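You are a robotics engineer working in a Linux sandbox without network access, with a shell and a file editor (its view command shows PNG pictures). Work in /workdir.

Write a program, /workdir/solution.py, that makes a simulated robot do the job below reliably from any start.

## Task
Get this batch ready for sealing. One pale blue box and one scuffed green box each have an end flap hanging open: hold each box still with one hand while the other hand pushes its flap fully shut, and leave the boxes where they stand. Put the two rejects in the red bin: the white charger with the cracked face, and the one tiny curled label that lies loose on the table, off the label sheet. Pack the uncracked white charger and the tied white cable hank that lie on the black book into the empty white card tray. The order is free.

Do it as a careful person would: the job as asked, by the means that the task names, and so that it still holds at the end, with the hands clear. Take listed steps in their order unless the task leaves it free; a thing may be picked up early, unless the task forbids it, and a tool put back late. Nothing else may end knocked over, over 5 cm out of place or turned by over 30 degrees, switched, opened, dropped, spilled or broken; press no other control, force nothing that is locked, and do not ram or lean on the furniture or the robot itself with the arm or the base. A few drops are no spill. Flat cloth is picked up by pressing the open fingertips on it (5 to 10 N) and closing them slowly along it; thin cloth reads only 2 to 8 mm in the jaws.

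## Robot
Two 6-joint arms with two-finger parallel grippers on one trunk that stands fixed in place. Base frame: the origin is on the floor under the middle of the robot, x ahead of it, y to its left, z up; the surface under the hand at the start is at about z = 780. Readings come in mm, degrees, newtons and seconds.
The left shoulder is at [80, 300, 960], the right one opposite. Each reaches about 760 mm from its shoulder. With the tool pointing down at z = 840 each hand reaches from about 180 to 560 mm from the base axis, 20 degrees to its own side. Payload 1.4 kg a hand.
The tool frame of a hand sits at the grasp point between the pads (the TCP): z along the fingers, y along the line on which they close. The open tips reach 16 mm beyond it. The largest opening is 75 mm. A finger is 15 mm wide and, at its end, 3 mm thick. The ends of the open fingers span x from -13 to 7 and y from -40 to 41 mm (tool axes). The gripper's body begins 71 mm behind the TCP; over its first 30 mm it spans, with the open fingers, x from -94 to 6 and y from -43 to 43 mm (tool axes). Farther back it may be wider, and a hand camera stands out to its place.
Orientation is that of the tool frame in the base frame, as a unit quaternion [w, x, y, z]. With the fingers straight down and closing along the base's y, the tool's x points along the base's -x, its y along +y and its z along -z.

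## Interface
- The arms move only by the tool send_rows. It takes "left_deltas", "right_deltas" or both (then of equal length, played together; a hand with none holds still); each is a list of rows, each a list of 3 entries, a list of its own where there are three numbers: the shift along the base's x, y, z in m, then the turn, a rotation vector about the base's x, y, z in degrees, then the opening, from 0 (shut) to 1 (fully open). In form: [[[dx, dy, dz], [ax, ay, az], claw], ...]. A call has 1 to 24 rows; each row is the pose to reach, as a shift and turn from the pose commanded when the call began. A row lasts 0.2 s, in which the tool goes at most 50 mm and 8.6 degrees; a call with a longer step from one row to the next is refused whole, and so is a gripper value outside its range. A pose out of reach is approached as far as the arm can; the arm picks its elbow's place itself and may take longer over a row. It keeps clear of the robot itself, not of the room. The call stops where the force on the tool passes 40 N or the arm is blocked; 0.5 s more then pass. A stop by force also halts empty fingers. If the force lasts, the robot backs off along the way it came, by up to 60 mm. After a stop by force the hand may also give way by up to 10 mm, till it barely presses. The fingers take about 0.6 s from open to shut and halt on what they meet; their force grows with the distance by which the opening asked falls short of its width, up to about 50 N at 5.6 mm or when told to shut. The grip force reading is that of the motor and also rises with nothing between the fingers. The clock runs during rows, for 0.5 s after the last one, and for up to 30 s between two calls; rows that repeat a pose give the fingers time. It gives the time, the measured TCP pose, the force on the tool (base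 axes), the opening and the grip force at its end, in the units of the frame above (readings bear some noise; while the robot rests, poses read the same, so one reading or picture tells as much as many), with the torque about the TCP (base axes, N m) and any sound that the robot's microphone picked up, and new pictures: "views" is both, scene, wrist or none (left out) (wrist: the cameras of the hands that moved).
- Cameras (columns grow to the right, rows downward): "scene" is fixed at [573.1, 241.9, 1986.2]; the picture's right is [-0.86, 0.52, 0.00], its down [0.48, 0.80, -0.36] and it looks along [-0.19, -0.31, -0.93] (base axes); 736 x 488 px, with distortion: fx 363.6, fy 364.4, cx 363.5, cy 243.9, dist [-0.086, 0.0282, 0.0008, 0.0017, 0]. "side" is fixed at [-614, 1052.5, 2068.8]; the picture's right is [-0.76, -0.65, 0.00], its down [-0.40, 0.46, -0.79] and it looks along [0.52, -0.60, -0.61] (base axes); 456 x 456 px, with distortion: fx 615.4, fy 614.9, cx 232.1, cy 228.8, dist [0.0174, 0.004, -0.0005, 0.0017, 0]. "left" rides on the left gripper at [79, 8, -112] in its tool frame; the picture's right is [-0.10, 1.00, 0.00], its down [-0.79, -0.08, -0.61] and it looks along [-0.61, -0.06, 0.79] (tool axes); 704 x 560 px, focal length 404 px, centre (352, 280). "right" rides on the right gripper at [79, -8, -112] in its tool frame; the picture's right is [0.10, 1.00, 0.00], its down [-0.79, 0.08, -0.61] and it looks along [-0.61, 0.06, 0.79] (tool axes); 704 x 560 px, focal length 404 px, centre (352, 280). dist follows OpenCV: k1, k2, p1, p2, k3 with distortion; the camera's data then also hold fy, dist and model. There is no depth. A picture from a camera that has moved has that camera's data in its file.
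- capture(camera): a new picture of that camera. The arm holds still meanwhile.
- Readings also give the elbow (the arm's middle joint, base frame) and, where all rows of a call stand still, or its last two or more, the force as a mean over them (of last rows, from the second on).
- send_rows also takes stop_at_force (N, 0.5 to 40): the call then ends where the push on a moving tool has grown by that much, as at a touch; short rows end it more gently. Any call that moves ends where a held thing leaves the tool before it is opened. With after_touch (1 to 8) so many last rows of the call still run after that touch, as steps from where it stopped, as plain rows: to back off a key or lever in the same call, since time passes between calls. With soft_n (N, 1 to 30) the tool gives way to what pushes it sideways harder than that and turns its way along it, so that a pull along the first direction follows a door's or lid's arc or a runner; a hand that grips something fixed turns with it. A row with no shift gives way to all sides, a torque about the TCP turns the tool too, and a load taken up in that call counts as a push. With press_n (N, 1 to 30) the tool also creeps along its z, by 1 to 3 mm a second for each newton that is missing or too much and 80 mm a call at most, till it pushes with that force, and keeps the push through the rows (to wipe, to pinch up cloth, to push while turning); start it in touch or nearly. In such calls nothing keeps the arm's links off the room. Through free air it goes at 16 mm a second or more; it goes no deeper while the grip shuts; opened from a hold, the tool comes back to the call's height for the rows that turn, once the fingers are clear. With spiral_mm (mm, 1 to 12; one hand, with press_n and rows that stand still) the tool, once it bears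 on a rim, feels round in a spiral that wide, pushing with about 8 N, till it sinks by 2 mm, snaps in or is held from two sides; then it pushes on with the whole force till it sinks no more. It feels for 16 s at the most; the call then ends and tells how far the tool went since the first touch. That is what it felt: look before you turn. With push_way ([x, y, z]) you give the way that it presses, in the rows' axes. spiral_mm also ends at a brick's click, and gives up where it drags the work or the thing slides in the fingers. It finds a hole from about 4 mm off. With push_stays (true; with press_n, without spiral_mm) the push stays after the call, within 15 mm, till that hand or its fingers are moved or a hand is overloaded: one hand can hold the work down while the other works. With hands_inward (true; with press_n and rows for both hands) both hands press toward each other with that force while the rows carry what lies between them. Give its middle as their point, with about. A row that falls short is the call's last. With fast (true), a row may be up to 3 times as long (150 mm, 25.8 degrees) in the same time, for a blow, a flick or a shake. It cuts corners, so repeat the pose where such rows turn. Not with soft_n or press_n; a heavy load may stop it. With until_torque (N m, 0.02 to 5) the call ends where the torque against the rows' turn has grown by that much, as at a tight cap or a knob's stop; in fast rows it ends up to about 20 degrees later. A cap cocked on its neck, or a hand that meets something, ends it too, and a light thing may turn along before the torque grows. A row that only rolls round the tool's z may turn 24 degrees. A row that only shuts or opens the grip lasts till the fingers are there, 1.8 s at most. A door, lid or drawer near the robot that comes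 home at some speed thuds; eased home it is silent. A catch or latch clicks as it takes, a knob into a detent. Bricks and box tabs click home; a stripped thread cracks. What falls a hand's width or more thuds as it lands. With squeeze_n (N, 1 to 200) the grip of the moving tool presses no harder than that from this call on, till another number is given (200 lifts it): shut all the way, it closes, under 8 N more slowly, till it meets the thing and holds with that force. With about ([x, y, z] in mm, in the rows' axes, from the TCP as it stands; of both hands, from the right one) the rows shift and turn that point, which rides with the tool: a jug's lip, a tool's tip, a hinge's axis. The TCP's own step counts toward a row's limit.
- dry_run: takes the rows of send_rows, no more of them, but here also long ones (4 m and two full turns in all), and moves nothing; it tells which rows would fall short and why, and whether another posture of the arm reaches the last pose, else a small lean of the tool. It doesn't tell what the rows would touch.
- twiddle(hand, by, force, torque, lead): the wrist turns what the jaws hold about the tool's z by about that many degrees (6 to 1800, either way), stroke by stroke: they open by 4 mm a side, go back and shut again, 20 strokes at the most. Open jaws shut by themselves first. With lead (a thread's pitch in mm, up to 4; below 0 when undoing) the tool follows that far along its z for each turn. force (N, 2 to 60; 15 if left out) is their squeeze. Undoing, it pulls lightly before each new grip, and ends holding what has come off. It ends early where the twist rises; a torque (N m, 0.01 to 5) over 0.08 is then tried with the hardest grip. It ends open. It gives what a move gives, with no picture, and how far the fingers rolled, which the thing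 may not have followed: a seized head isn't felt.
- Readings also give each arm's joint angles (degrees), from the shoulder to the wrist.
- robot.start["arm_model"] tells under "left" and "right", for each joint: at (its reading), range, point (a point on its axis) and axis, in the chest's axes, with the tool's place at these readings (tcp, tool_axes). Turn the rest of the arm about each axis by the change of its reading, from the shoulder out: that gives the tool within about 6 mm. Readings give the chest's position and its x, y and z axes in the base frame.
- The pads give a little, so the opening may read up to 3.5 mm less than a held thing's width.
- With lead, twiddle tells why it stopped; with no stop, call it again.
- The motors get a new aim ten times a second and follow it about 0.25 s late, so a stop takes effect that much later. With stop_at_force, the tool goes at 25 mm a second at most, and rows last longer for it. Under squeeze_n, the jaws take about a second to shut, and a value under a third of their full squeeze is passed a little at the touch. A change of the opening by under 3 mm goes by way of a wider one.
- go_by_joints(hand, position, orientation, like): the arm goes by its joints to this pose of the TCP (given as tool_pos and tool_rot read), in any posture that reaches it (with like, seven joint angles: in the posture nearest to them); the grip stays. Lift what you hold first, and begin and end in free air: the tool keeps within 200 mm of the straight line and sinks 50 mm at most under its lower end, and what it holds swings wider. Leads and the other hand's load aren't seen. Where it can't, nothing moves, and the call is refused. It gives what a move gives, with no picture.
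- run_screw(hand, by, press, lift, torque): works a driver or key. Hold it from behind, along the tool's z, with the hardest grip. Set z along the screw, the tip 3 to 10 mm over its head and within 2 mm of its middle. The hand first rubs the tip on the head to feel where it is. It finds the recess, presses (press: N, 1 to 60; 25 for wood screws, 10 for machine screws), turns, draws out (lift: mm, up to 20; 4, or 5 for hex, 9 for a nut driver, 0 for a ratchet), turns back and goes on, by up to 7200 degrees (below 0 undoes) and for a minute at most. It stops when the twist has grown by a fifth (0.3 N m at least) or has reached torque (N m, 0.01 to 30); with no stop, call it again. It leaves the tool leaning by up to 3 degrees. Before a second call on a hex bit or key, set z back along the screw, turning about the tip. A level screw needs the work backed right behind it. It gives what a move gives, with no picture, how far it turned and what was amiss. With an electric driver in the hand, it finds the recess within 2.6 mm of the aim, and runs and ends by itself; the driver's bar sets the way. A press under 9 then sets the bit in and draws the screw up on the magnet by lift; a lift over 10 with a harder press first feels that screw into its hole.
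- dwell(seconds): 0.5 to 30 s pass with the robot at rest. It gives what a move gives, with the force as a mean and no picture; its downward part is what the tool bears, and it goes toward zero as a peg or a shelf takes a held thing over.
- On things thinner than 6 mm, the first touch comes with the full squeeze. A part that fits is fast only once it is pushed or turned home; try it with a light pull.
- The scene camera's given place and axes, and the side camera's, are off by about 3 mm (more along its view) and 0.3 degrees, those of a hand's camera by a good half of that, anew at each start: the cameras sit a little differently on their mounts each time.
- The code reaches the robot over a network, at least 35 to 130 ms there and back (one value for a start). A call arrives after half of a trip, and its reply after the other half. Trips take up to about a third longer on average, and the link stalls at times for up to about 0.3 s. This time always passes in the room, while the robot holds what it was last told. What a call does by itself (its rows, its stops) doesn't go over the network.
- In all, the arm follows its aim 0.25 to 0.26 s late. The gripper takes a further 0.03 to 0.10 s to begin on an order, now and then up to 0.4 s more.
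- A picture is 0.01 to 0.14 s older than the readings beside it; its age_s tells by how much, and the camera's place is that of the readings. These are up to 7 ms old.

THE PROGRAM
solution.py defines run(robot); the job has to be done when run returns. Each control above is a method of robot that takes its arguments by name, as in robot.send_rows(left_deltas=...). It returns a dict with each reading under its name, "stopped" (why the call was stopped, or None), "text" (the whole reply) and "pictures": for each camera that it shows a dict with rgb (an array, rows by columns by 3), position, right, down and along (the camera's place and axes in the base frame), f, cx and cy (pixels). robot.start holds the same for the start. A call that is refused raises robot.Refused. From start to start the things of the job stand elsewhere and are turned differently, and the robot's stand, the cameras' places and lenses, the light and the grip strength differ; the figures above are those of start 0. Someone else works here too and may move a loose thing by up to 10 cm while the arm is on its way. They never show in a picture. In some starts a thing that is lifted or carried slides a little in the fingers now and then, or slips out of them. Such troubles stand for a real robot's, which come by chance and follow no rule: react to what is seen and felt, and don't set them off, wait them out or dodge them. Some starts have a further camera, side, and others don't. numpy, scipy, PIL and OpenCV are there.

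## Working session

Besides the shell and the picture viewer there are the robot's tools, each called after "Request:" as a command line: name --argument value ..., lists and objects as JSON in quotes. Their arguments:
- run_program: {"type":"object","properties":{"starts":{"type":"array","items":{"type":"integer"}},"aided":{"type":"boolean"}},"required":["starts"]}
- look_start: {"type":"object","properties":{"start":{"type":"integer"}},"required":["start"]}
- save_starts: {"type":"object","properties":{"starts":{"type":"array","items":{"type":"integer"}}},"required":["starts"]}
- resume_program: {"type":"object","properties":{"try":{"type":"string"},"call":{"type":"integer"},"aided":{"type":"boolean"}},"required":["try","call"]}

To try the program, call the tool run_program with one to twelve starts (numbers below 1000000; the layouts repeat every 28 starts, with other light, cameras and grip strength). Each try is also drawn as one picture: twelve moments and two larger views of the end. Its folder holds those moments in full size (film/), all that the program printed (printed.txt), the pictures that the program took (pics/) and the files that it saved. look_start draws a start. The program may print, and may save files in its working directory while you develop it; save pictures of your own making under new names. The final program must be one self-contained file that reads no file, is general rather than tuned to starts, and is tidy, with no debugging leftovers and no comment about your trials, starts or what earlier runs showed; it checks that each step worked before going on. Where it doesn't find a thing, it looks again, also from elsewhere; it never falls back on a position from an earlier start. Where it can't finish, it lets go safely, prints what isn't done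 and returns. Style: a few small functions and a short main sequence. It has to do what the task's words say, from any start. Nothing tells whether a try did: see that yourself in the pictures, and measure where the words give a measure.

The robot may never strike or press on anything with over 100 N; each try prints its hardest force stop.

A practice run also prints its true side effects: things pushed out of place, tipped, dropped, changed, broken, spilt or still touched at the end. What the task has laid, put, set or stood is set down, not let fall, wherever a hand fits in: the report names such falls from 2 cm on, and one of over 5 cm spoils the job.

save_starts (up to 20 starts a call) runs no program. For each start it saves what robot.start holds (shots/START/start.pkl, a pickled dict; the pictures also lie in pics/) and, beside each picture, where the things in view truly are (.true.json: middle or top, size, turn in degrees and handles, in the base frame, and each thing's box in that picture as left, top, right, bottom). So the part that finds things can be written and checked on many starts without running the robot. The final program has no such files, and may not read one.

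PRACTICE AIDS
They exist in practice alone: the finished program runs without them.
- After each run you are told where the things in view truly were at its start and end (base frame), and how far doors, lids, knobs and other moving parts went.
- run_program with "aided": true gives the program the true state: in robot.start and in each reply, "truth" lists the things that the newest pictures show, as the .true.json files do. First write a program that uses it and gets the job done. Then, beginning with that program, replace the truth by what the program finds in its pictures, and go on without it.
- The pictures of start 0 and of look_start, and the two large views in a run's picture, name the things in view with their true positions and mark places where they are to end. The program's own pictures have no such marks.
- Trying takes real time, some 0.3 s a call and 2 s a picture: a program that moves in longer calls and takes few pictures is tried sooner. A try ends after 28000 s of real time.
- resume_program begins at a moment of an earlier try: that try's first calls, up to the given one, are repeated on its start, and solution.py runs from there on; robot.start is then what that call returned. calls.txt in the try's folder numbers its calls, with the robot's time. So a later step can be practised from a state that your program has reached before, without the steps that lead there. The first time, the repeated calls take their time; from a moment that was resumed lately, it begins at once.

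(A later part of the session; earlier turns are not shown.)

```bash
cd /workdir/runs/$(ls /workdir/runs | tail -1); sed -e 's/array//g' -e 's/  */ /g' log.txt | cut -c1-230
```

```text
 1.2 left [396.6 302.5 936.4] err [-2.5 0.1 -6. ] [0. 0.8 0. ] F [1.2, 0.1, -0.9] w 0.0 37.2 
 2.5 right [ 398.7 -302.4 934.7] err [-2.9 -0.4 -6.2] [ 0. 0.8 -0. ] F [0.1, -1.1, -2.1] w 0.0 35.2 
 5.7 left [476.2 -71.2 926.4] err [ 2.3 2.2 11.5] [-0.5 -0.5 0.4] F [-5.9, 4.9, -0.9] w 0.0 37.5 
calib left [-1.6 -0.1 -1.7 -2.6 -1.1 2.6] [0.3 0.6 0.6 1.6 0.7 0.6] 0.9565217391304348 23
 8.3 right [ 319.4 -116.6 893.4] err [3.1 1.4 5.2] [-0.1 -0.1 0.5] F [2.6, 1.5, 0.2] w 0.0 35.3 
calib right [-3.6 1.7 1.1 4.7 -6.2 -7.8] [0.1 0.1 0.1 0.6 0.4 0.3] 0.8780487804878049 82
 10.1 right [ 319.8 -110.4 831.2] err [ 1.7 -1.4 24.1] [-0.8 -0.2 0.1] F [-1.0, -2.0, 1.2] w 0.0 35.3 ["right hand out of reach, approached as far as the arm can: row 3 (row 3: the arm would meet the robot's body; short by 20.0 mm
calib right [-1.4 -1.9 -3.3 5.8 0.1 -0.6] [0.1 0.2 0.3 1. 0.7 0.4] 0.5098039215686274 51
 11.9 left [ 508.8 -100.1 873.8] err [-8.8 7.4 9.9] [-0.3 0.1 -0.9] F [-0.7, 1.7, -0.3] w 0.0 38.5 ["left hand out of reach, approached as far as the arm can: row 3 (row 3: the arm can't take that pose from this posture; short by 
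 [470.0, -110.0, 811.0] -90.0 0 51.4 tips [([501.2, -97.2, 870.8]), ([ 336.9, -110. , 841.6])] [-0.7, 1.7, -0.3]
 14.1 left [ 508.8 -100.1 838.8] err [-3. 1.5 27.2] [-0.8 -0.4 -0.4] F [2.0, -2.4, 1.2] w 0.0 37.4 ["stopped in row 8 (left hand): the force on the tool changed by as much as was asked; the commanded pose now lies on the row's lin
 [470.0, -110.0, 811.0] -90.0 0 51.7 tips [([ 507.2, -103.2, 853.2]), ([ 337.3, -110.2, 841.8])] [2.0, -2.4, 1.2]
 [470.0, -110.0, 811.0] -90.0 0 51.7 tips [([ 506.4, -102.1, 849.5]), ([ 337.3, -110.2, 841.7])] [1.3, 1.0, -0.1]
 18.3 right [ 338.7 -116.7 826. ] err [-4. -1.3 -1. ] [-0.3 0.1 -0.3] F [-2.2, -0.7, -0.3] w 0.0 34.7 
 [470.0, -110.0, 811.0] -90.0 0 51.7 tips [([ 506.5, -102.2, 849.6]), ([ 349. , -115.6, 810.7])] [-1.1, 1.7, 0.3]
 20.4 right [ 353.7 -116.7 832. ] err [-0.4 1.9 0.7] [0.3 0.2 0.3] F [-4.2, -1.6, 2.7] w 0.0 35.5 
 [479.0, -109.0, 811.0] -90.0 0 45.8 tips [([ 506.5, -102.3, 849.6]), ([ 367.5, -112.1, 818.4])] [-2.1, 1.7, -0.4]
 22.2 right [ 368.7 -116.7 839. ] err [1.3 1.5 1.7] [ 0.5 -0.5 0.1] F [-3.3, -0.7, 0.2] w 0.0 35.3 
 [482.0, -109.0, 811.0] -90.0 0 29.1 tips [([ 506.5, -102.4, 849.7]), ([ 384.4, -112.5, 826.5])] [-1.6, 1.7, -0.7]
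 23.4 right [ 376.7 -116.7 842. ] err [ 1.5 -0.9 -0.1] [-0. -0.5 -0.1] F [-3.1, -0.3, 1.0] w 0.0 35.6 
 [482.0, -109.0, 811.0] -90.0 0 20.3 tips [([ 506.5, -102.4, 849.7]), ([ 392.6, -115.1, 827.7])] [-1.2, 1.6, -0.3]
 24.4 right [ 380.7 -116.7 842. ] err [-0.6 -0.2 -0.8] [-0.4 0.3 -0.1] F [-1.8, -1.0, -0.4] w 0.0 35.3 
 [482.0, -109.0, 811.0] -90.0 0 18.3 tips [([ 506.5, -102.4, 849.7]), ([ 394.3, -114.5, 826.9])] [-1.5, 1.8, 0.4]
 25.5 right [ 383.7 -116.7 842. ] err [-1.5 -0.9 -0.6] [-0.4 0.4 0.3] F [-3.2, -1.0, 0.1] w 0.0 35.6 
 [482.0, -109.0, 811.0] -90.0 0 16.2 tips [([ 506.5, -102.4, 849.8]), ([ 396.4, -115.1, 827. ])] [-2.0, 1.2, -0.8]
 26.5 right [ 385.7 -116.7 842. ] err [-0.4 -0.6 -0.7] [-0.3 0.3 -0.1] F [-3.5, -0.3, 1.3] w 0.0 35.6 
 [482.0, -109.0, 811.0] -90.0 0 13.3 tips [([ 506.5, -102.6, 849.8]), ([ 399.5, -114.8, 827. ])] [-0.9, 1.9, 0.0]
 27.5 right [ 387.7 -116.7 842. ] err [ 0. -0.2 0.2] [ 0.4 0.1 -0.1] F [-2.5, 0.0, 0.7] w 0.0 35.5 
 [482.0, -109.0, 811.0] -90.0 0 10.8 tips [([ 506.5, -102.6, 849.8]), ([ 402. , -114.3, 827.9])] [-1.1, 1.5, 0.1]
 28.6 right [ 389.7 -116.7 842. ] err [-0.5 0.3 -0. ] [0.2 0.2 0. ] F [-3.8, -3.2, 1.2] w 0.0 35.3 
 [484.0, -108.0, 811.0] -90.0 0 10.8 tips [([ 506.5, -102.6, 849.8]), ([ 403.4, -113.8, 827.7])] [-0.6, 0.8, 0.2]
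 29.7 right [ 390.7 -116.7 842. ] err [-0.9 0.1 0.1] [-0. 0.2 0.3] F [-3.9, -2.8, 2.4] w 0.0 35.3 
 [484.0, -108.0, 811.0] -90.0 0 10.8 tips [([ 506.5, -102.6, 849.9]), ([ 404. , -114. , 827.8])] [-1.2, 0.9, 0.2]
 31.9 right [ 338.7 -116.7 844. ] err [ 3.4 -0.3 -2.3] [-0.5 0. -0. ] F [3.6, 0.8, -1.3] w 0.0 34.8 
 [484.0, -108.0, 811.0] -90.0 0 10.8 tips [([ 506.5, -102.7, 849.9]), ([ 356.4, -114.6, 827.4])] [-1.3, 1.4, 1.2]
 33.5 left [488.8 -80.1 923.8] err [ -2.9 2. -16.7] [ 1.1 1.3 -0.1] F [-1.7, 2.6, -3.0] w 0.0 37.9 
 [484.0, -108.0, 811.0] -90.0 0 10.8 tips [([486.8, -82.2, 894.1]), ([ 356.4, -114.6, 827.3])] [-1.7, 2.6, -3.0]
 34.9 right [ 328.7 -156.7 894. ] err [2.3 2.4 2. ] [ 0.2 -0.8 -0.3] F [1.5, 1.9, -0.8] w 0.0 34.8 
 37.3 left [302.8 121. 900.7] err [ 0.4 -1.4 9.1] [-0.1 -0.3 0.4] F [1.9, -2.8, -1.4] w 0.0 37.3 
calib left [-1.9 -0.2 -0.6 -2.8 -5.9 4.7] [0.2 0.2 0.1 0.4 0.5 0.6] 0.7948717948717948 78
 40.7 right [312.8 -83.9 874.5] err [-2.2 -0.8 2. ] [-0.1 -0.1 -0. ] F [-3.2, -0.4, 0.3] w 0.0 35.1 
calib right [-1.9 1.6 1.2 1. -5.3 -5.6] [0.1 0.1 0.1 0.5 0.5 0.3] 0.896551724137931 87
 42.6 right [317.6 -68.6 824.5] err [ 3.1 -0.9 3.2] [0.9 0.1 0.4] F [-1.1, -2.6, 2.4] w 0.0 35.2 
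calib right [-1.3 7.2 -1.5 -7.1 0.1 2.3] [0.1 0.2 0.4 0.8 0.8 0.4] 0.5689655172413793 58
 44.5 left [322.9 105.8 848.6] err [ 1.3 -0.3 8.3] [-0.8 -1.2 0. ] F [-0.7, -0.6, 1.4] w 0.0 37.4 
 [320.0, 60.0, 799.0] 0.0 0 47.6 tips [([321.6, 100. , 845.3]), ([315.5, -60.5, 816.5])] [-0.7, -0.6, 1.4]
 47.3 left [322.9 105.8 813.6] err [ 0.2 -0.1 18. ] [-0. -0.1 -0.1] F [-0.6, 0.6, 0.9] w 0.0 37.0 ["stopped in row 10 (left hand): the force on the tool changed by as much as was asked; the commanded pose now lies on the row's lin
 [320.0, 60.0, 799.0] 0.0 0 48.0 tips [([320.2, 100.5, 820. ]), ([315.7, -60.8, 816.6])] [-0.6, 0.6, 0.9]
 49.5 right [325.6 -58.9 806.6] err [1.4 0.3 2.7] [ 0.3 0. -0.5] F [0.3, 0.1, -0.6] w 0.0 35.1 
 [320.0, 60.0, 799.0] 0.0 0 48.0 tips [([320.3, 100.7, 820.2]), ([322.9, -49.7, 798.2])] [-2.7, 2.6, 0.4]
 51.2 right [325.6 -43.9 803.6] err [-2. -9.8 1.4] [-1.1 0.6 -1. ] F [-4.4, -10.3, 11.2] w 0.0 35.3 
 [320.0, 60.0, 799.0] 0.0 0 48.0 tips [([320.4, 100.6, 820.3]), ([319.5, -45.2, 793.7])] [-2.6, 1.7, 0.6]
 53.0 right [325.6 -35.9 801.6] err [ -1.8 -15.9 2.3] [-2.2 1.8 -2.3] F [-9.3, -19.2, 25.0] w 0.0 35.3 
 [320.0, 60.0, 799.0] 0.0 0 48.0 tips [([320.3, 100.5, 820.3]), ([319.6, -43.6, 792.4])] [-2.0, 0.8, -0.3]
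 54.2 right [325.6 -31.9 800.6] err [ -0.5 -22.7 5.5] [-3. 1.7 -3. ] F [-0.5, -1.8, 3.2] w 0.0 0.0 ['stops so far: 1, the hardest at 41 N', 'stopped in row 3 (right hand): the force on the tool passed its limit at 41 N (the readin
 [320.0, 60.0, 799.0] 0.0 0 48.0 tips [([320.3, 100.3, 820.3]), ([321. , -46.7, 794.5])] [0.4, 0.3, 0.2]
 56.4 right [325.6 -28.9 800.6] err [ -0.2 -21.1 3.9] [-2.4 1.5 -3. ] F [-8.2, -16.6, 21.3] w 0.3 0.7 ['stops so far: 1, the hardest at 41 N']
 [320.0, 60.0, 799.0] 0.0 0 48.0 tips [([320.3, 100.3, 820.3]), ([321.4, -41.9, 792.9])] [0.5, -0.6, 0.0]
 57.9 right [325.6 -26.9 800.6] err [ -0.8 -26.5 4.9] [-3.5 1.9 -3.7] F [1.5, -0.4, 2.1] w 0.0 0.0 ['stops so far: 2, the hardest at 43 N', 'stopped in row 5 (right hand): the force on the tool passed its limit at 43 N (the readin
 [320.0, 60.0, 799.0] 0.0 0 48.0 tips [([320. , 99.7, 820.3]), ([320.7, -45.6, 793.8])] [-1.1, 0.3, 0.3]
 60.3 right [325.6 -24.9 800.6] err [ 1.1 -21.5 3.9] [-2.8 1.3 -3.4] F [-8.6, -18.8, 21.2] w 0.0 0.0 ['stops so far: 2, the hardest at 43 N']
 [320.0, 60.0, 799.0] 0.0 0 48.0 tips [([320.2, 100.1, 820.3]), ([322.8, -38.4, 792.9])] [-0.1, -1.0, -0.3]
 61.7 right [325.6 -22.9 800.6] err [ 1.1 -26.1 5.5] [-3.5 1.5 -3.9] F [-0.7, -2.5, 2.2] w 0.0 0.1 ['stops so far: 3, the hardest at 43 N', 'stopped in row 4 (right hand): the force on the tool passed its limit at 42 N (the readin
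 [320.0, 60.0, 799.0] 0.0 0 48.0 tips [([320.2, 100. , 820.3]), ([322.8, -41.2, 794.4])] [0.0, 0.4, -0.5]
 63.9 right [325.6 -21.9 800.6] err [ 2.7 -20.9 4.1] [-2.9 0.8 -3.3] F [-6.1, -15.2, 21.5] w 0.0 0.4 ['stops so far: 3, the hardest at 43 N']
 [320.0, 61.0, 799.0] 0.0 0 47.4 tips [([320.2, 99.9, 820.3]), ([324.4, -34.8, 793.1])] [0.2, 0.4, -0.3]
 65.6 right [325.6 -73.9 821.6] err [-4. 24.2 -8.5] [ 3.2 -0.5 3.4] F [1.1, 1.9, -2.8] w 0.0 0.1 ['stops so far: 3, the hardest at 43 N']
 [317.0, 65.0, 799.0] -2.0 0 47.6 tips [([320.1, 99.9, 820.3]), ([317. , -40. , 802.5])] [-0.1, 0.0, 0.1]
 67.2 left [302.9 125.8 898.6] err [-0.6 -0.2 -5.8] [0.5 0.5 0.1] F [-1.8, 0.0, -2.3] w 0.0 37.7 ['stops so far: 3, the hardest at 43 N']
 [317.0, 65.0, 799.0] -2.0 0 47.6 tips [([299.2, 120.5, 881.2]), ([317. , -40. , 802.6])] [-1.8, 0.0, -2.3]
```

```bash
cd /workdir; ls dev runs; wc -l dev/*.py; cat dev/kin.py dev/fit0.py
```

```text
dev:
aid.py
base0.py
col.py
e1.py
e2.py
e3.py
errfit.py
errfit2.py
errs.pkl
fit0.py
kin.py
mont.py
shape.py
shape2.py
util.py

runs:
003_start0
004_start0
004_start21
004_start25
007_start0
008_start0
009_start0
  217 dev/aid.py
   33 dev/base0.py
   23 dev/col.py
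   29 dev/e1.py
   20 dev/e2.py
   35 dev/e3.py
   33 dev/errfit.py
   30 dev/errfit2.py
  131 dev/fit0.py
   86 dev/kin.py
   17 dev/mont.py
   29 dev/shape.py
   16 dev/shape2.py
   34 dev/util.py
  733 total
import numpy as np, cv2, pickle, time
from scipy.spatial.transform import Rotation as Rot

UP = np.array([0., 0., 1.])
SIDE = {'left': 1, 'right': -1}
DOWN = np.diag([-1., 1., -1.])
WRIST = np.array([-44.2, 0., -166.1])
def rot(axis, deg):
    return Rot.from_euler(axis, deg, degrees=True).as_matrix()
def wrap(a, period=360.):
    return (a + period / 2) % period - period / 2
def facing(heading, tilt=0.):
    return rot('z', heading) @ rot('y', -tilt) @ DOWN
def arm_coords(hand, p, R):
    w = p + R @ WRIST - [60, 300 * SIDE[hand], 960]
    az = np.degrees(np.arctan2(w[1], w[0]))
    pitch, lean, roll = Rot.from_matrix(rot('z', -az) @ R @ DOWN).as_euler('YXZ', degrees=True)
    return np.array([az, np.hypot(w[0], w[1]), w[2], -pitch, lean, roll])
def arm_pose(hand, c):
    az, r, z, pitch, lean, roll = c
    R = rot('z', az) @ rot('YXZ', [-pitch, lean, roll]) @ DOWN
    return rot('z', az) @ [r, 0, z] + [60, 300 * SIDE[hand], 960] - R @ WRIST, R
def joints(c):
    az, r, z, pitch, lean, roll = c
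    x, z = r - 20 - 74 * np.sin(np.radians(pitch)), z + 74 * np.cos(np.radians(pitch))
    d = np.hypot(x, z)
    bend = np.arccos(np.clip((d * d - 264 ** 2 - 252.2 ** 2) / (2 * 264 * 252.2), -1, 1))
    sh = np.degrees(np.arctan2(x, z) - np.arctan2(252.2 * np.sin(bend), 264 + 252.2 * np.cos(bend)))
    el = np.degrees(bend) + 13.76
    return d, sh, el, 180 - pitch - sh - el
def reachable(hand, p, R):
    c = arm_coords(hand, p, R)
    d, sh, el, wr = joints(c)
    return d < 510 and el < 165 and abs(wr) < 85 and abs(c[4]) < 80 and abs(c[5]) < 113
def log(*a):
    print(*a, file=open('log.txt', 'a'))
class Bot:
    def __init__(s, robot):
        s.r = robot; s.last = robot.start; s.claw = {'left': 1., 'right': 1.}; s.log = []; s.truth = {}
        s.note(robot.start, 'start')
    def note(s, rep, tag=''):
        if 'left_tool_pos' in rep: s.last = rep
        for t in rep.get('truth', []):
            if t['name'] != 'card tray' and 'centre' in t or t['name'] == 'card tray inside': s.truth[t['name']] = t
        s.log.append((tag, {**{k: v for k, v in s.last.items() if k not in ('pictures','truth')}, **rep}))
        return rep
    def T(s, k):
        t = s.truth[{'blue':'unsealed speaker box','green':'scuffed charger box','reject':'cracked wall charger','charger':'wall charger','hank':'tied cable hank','book':'tally book','tray':'card tray inside','bin':'reject bin','label':'curled stray label'}[k]]
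        c = t.get('centre', t.get('top'))
        return np.array(c, float), t['yaw']
    def pose(s, h):
        w, x, y, z = s.last[h + '_tool_rot']
        return np.array(s.last[h + '_tool_pos']), Rot.from_quat([x, y, z, w]).as_matrix()
    def play(s, h, poses, **kw):
        p0, R0 = s.pose(h)
        for i in range(0, len(poses), 24):
            rows = [[list((p - p0) / 1000), list(Rot.from_matrix(R @ R0.T).as_rotvec(degrees=True)), s.claw[h]] for p, R in poses[i:i + 24]]
            rep = s.note(s.r.send_rows(**{h + '_deltas': rows}, **kw), ('rows', h, rows, kw))
            p0, R0 = poses[min(i + 23, len(poses) - 1)]
            if rep['stopped']: break
        p1, R1 = s.pose(h)
        extra = [l for l in rep['text'].split('\n') if not l.startswith(('left_', 'right_', 'chest', 'clock', 'left joints', 'right joints', 'truth'))]
        log('%5.1f' % rep['clock'], h, poses[-1][0].round(1), 'err', (p1 - poses[-1][0]).round(1), Rot.from_matrix(R1 @ poses[-1][1].T).as_rotvec(degrees=True).round(1), 'F', rep[h + '_ft_force'], 'w', rep[h + '_width'], rep[h + '_grasp_force'], [e[:200] for e in extra] or '')
        return rep
    def line(s, h, p=None, R=None, claw=None, step=30, hold=1, **kw):
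        p0, R0 = s.pose(h)
        p = p0 if p is None else np.array(p, float); R = R0 if R is None else R
        w = Rot.from_matrix(R @ R0.T).as_rotvec()
        if claw is not None: s.claw[h] = claw
        n = int(max(1, np.ceil(np.linalg.norm(p - p0) / step), np.ceil(np.degrees(np.linalg.norm(w)) / 7)))
        return s.play(h, [(p0 + (p - p0) * min(k / n, 1), Rot.from_rotvec(w * min(k / n, 1)).as_matrix() @ R0) for k in range(1, n + 1 + hold)], **kw)
    def swing(s, h, p, R, claw=None, **kw):
        if claw is not None: s.claw[h] = claw
        a, b = arm_coords(h, *s.pose(h)), arm_coords(h, np.array(p, float), R)
        for n in range(1, 200):
            P = [arm_pose(h, a + (b - a) * k / n) for k in range(n + 1)]
            if all(np.linalg.norm(q[0] - r[0]) < 40 and np.degrees(Rot.from_matrix(q[1] @ r[1].T).magnitude()) < 8 for q, r in zip(P, P[1:])): break
        return s.play(h, P[1:] + P[-1:], **kw)
    def settle(s, h, p, R, tol=1.5, n=6, **kw):
        for i in range(n):
            if np.linalg.norm(s.pose(h)[0] - p) < tol: break
            s.line(h, p, R, hold=0)
    def cap(s, c): return s.note(s.r.capture(camera=c), 'cap')['pictures'][c]
    def park(s, h):
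        s.swing(h, *arm_pose(h, [80 * SIDE[h], 270, 190, 10, 0, 0]))
    def save(s): pickle.dump(s.log, open('log.pkl', 'wb'))
import sys; sys.path.insert(0,'/workdir/dev')
from util import *
from kin import rot, SIDE
from scipy.ndimage import map_coordinates
SZ={'blue':(83,133,780,841),'green':(117,151,780,817),'book':(155,210,780,793),'tray':(109,122,780,807)}
def cuboid_edges(a,b,z0,z1):
    E=[]; lo=np.array([-a/2,-b/2,z0]); hi=np.array([a/2,b/2,z1]); I=np.eye(3)
    for k in range(3):
        i,j=(k+1)%3,(k+2)%3
        for si in(-1,1):
            for sj in(-1,1):
                A=lo.copy(); A[i]=hi[i] if si>0 else lo[i]; A[j]=hi[j] if sj>0 else lo[j]
                B=A.copy(); B[k]=hi[k]
                E.append((A,B,si*I[i],sj*I[j]))
    return E
def hand_parts(w):
    P=[]
    for s in(-1,1):
        P.append([[x,s*(w/2+t),z] for z,xs,T in((17,(-2,8),4),(-25,(-40,6),13),(-55,(-95,5),26)) for x in xs for t in(0,T)])
    P.append([[x,y,z] for x in(-95,6) for y in(-w/2-26,w/2+26) for z in(-52,-68)])
    P.append([[x,y,z] for x in(-95,7) for y in(-46,46) for z in(-60,-100)])
    return [np.array(p,float) for p in P]
def hand_mask(p,T,R,w):
    m=np.zeros(p['rgb'].shape[:2],np.uint8)
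    for P in hand_parts(w):
        cv2.fillConvexPoly(m,cv2.convexHull(proj(p,P@R.T+T)[0].astype(np.int32)),1)
    return cv2.dilate(m,np.ones((17,17),np.uint8))
def feats(rgb):
    L=np.log(rgb.astype(np.float32)+15)
    return np.stack([L.mean(-1),2*(L[...,2]-(L[...,0]+L[...,1])/2),2*(L[...,0]-L[...,1])],-1)
def moved(p,x,T):
    Q=Rot.from_rotvec(x[:3],degrees=True).as_matrix()
    return {**p,'position':Q@(p['position']-T)+T+x[3:6],**{k:Q@p[k] for k in('right','down','along')}}
def hidden(C,P,pose,size):
    a,b,z0,z1=size; Rz=rot('z',pose[2]); o=np.array([pose[0],pose[1],0])
    c=(C-o)@Rz; d=(P-o)@Rz-c
    t0=(np.array([-a/2,-b/2,z0])-c)/d; t1=(np.array([a/2,b/2,z1])-c)/d
    n=np.minimum(t0,t1).max(-1); f=np.maximum(t0,t1).min(-1)
    return (n<f)&(n<0.98)&(f>0)
OCC={'reject':(50,72,780,808),'charger':(50,72,793,821),'hank':(28,90,793,810),'bin':(150,235,780,905)}
def chunks(p,Tr,mask):
    out=[]
    for k,size in SZ.items():
        if k not in Tr: continue
        Rz=rot('z',Tr[k][2]); o=np.array([*Tr[k][:2],0])
        for A,B,n1,n2 in cuboid_edges(*size):
            if k=='book' and (n1[0]<0 or n2[0]<0): continue
            if k=='green' and (n1[1]<0 or n2[1]<0) and not (n1[2]>0 or n2[2]>0): continue
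            A,B=Rz@A+o,Rz@B+o; v=p['position']-A
            if max(v@Rz@n1,v@Rz@n2)<0: continue
            n=max(1,int(np.linalg.norm(B-A)/18))
            for i in range(n):
                t=(i+np.linspace(.1,.9,7))/n
                out.append((k,A+t[:,None]*(B-A)))
    P=np.array([c[1] for c in out]); K=np.array([c[0] for c in out])
    uv,z=proj(p,P); H,W=mask.shape
    ok=((z>30)&(uv[...,0]>3)&(uv[...,0]<W-3)&(uv[...,1]>3)&(uv[...,1]<H-3)).all(1)
    for k,size in {**SZ,**OCC}.items():
        if k in Tr: ok&=~(hidden(p['position'],P,Tr[k],size).any(1)&(K!=k))
    return P[ok],K[ok]
def sample(F,uv):
    s=uv.shape[:-1]; u=(uv.reshape(-1,2)-.5).astype(np.float32)
    n=len(u); pad=(-n)%1000; u=np.vstack([u,np.zeros((pad,2),np.float32)]).reshape(-1,1000,2)
    return cv2.remap(F,u,None,cv2.INTER_LINEAR,borderMode=cv2.BORDER_REPLICATE).reshape(n+pad,-1)[:n].reshape(*s,-1)
def normals(uv):
    t=uv[...,-1,:]-uv[...,0,:]; t/=np.linalg.norm(t,axis=-1,keepdims=True)
    return np.stack([-t[...,1],t[...,0]],-1)
def register(p,T,R,w,Tr,draw=None):
    F=feats(p['rgb']); mask=hand_mask(p,T,R,w); M=mask.astype(np.float32)
    P,K=chunks(p,Tr,mask)
    if len(P)<8: return None
    Fb=cv2.GaussianBlur(F,(0,0),2.5)
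    best=(-1,None)
    g=np.arange(-8,8.1,.8)
    S=np.stack(np.meshgrid(g,g),-1).reshape(-1,2)*7
    for roll in np.arange(-8,8.1,1.5):
        q=moved(p,np.r_[p['along']*roll,0,0,0],p['position'])
        for s in S/7:
            pass
        for a in g:
            qs=[moved(q,np.r_[p['right']*a+p['down']*b,0,0,0],T) for b in g]
            uv=np.array([proj(qq,P[:,::3])[0] for qq in qs]); n=normals(uv)[...,None,:]
            d=np.linalg.norm((sample(Fb,uv+3*n)-sample(Fb,uv-3*n)).mean(2),axis=-1)
            ok=sample(M,uv)[...,0].max(2)<.1
            sc=(np.where(ok,d/(d+.25),.2)).sum(1); i=sc.argmax()
            if sc[i]>best[0]: best=(sc[i],qs[i])
    q=best[1]
    Q=np.array([q[k] for k in('right','down','along')]).T@np.array([p[k] for k in('right','down','along')])
    x=np.r_[Rot.from_matrix(Q).as_rotvec(degrees=True),q['position']-(Q@(p['position']-T)+T)]
    Fs=cv2.GaussianBlur(F,(0,0),.8)
    for rng in (14,10,7,5,3,3):
        q=moved(p,x,T); P,K=chunks(q,Tr,mask); uv=proj(q,P)[0]; n=normals(uv)
        ok=sample(M,uv)[...,0].max(1)<.1; P,K,uv,n=P[ok],K[ok],uv[ok],n[ok]
        if len(P)<8: return None
        s=np.arange(-rng-1,rng+1.1,.5)
        pr=sample(Fs,uv[:,None]+s[None,:,None,None]*n[:,None,None,:]).mean(2)
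        G=np.linalg.norm(pr[:,4:]-pr[:,:-4],axis=-1); s=s[2:-2]
        i=(G*np.exp(-.5*(s/rng)**2)).argmax(1); off=s[i]; gs=G[np.arange(len(i)),i]
        tgt=(uv[:,3]*n).sum(1)+off
        wt=gs**2/(gs**2+.12**2)
        for it in range(3):
            f=lambda x:(proj(moved(p,x,T),P[:,3])[0]*n).sum(1)-tgt
            r=f(x); J=np.array([(f(x+e*1e-2)-r)/1e-2 for e in np.eye(6)]).T
            W=wt/(1+(r/(rng/4))**2)
            pri=np.diag([1/5**2]*3+[1/12**2]*3)
            H=J.T@(J*W[:,None])+pri
            x=x-np.linalg.solve(H,J.T@(W*r)+pri@x)
    r=f(x)
    im=p['rgb'][...,::-1].copy(); im[mask>0]//=2
    for u,rr in zip(proj(moved(p,x,T),P)[0],r): cv2.line(im,tuple(u[0].astype(int)),tuple(u[-1].astype(int)),(0,255,255) if abs(rr)<1.2 else (0,0,255),1)
    return x,np.sqrt(np.diag(np.linalg.inv(H))),np.mean(abs(r)<1.2),len(r),im
if __name__=='__main__':
    from mont import mont
    from kin import arm_coords
    np.set_printoptions(precision=1,suppress=True,linewidth=200)
    res=[]
    for s in (0,21,25):
        L=load_run(f'004_start{s}'); _,Tr=load_start(s); ims=[]
        for t,r in L:
            for h,p in r.get('pictures',{}).items():
                if h in SIDE:
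                    T,R=np.array(r[h+'_tool_pos']),q2R(r[h+'_tool_rot'])
                    o=register(p,T,R,r[h+'_width'],Tr)
                    if o is None: continue
                    ims.append(o[4])
                    if o[2]>.55 and o[1][3:].max()<3:
                        res.append((s,h,T,R,r[h+'_joint angles'],o[0],o[1]))
        if s==21: mont(ims[:12],'/workdir/m.png',4,440)
    pickle.dump(res,open('/workdir/dev/errs.pkl','wb'))
    for s,h,T,R,q,x,sd in sorted(res,key=lambda r:r[:2]):
        print(s,h[0],np.array(q)[[0,1,3,4,5,6]].round().astype(int),'base',x[:3],x[3:],'tool',x[:3]@R,x[3:]@R,'sd %.1f'%sd[3:].max())
```

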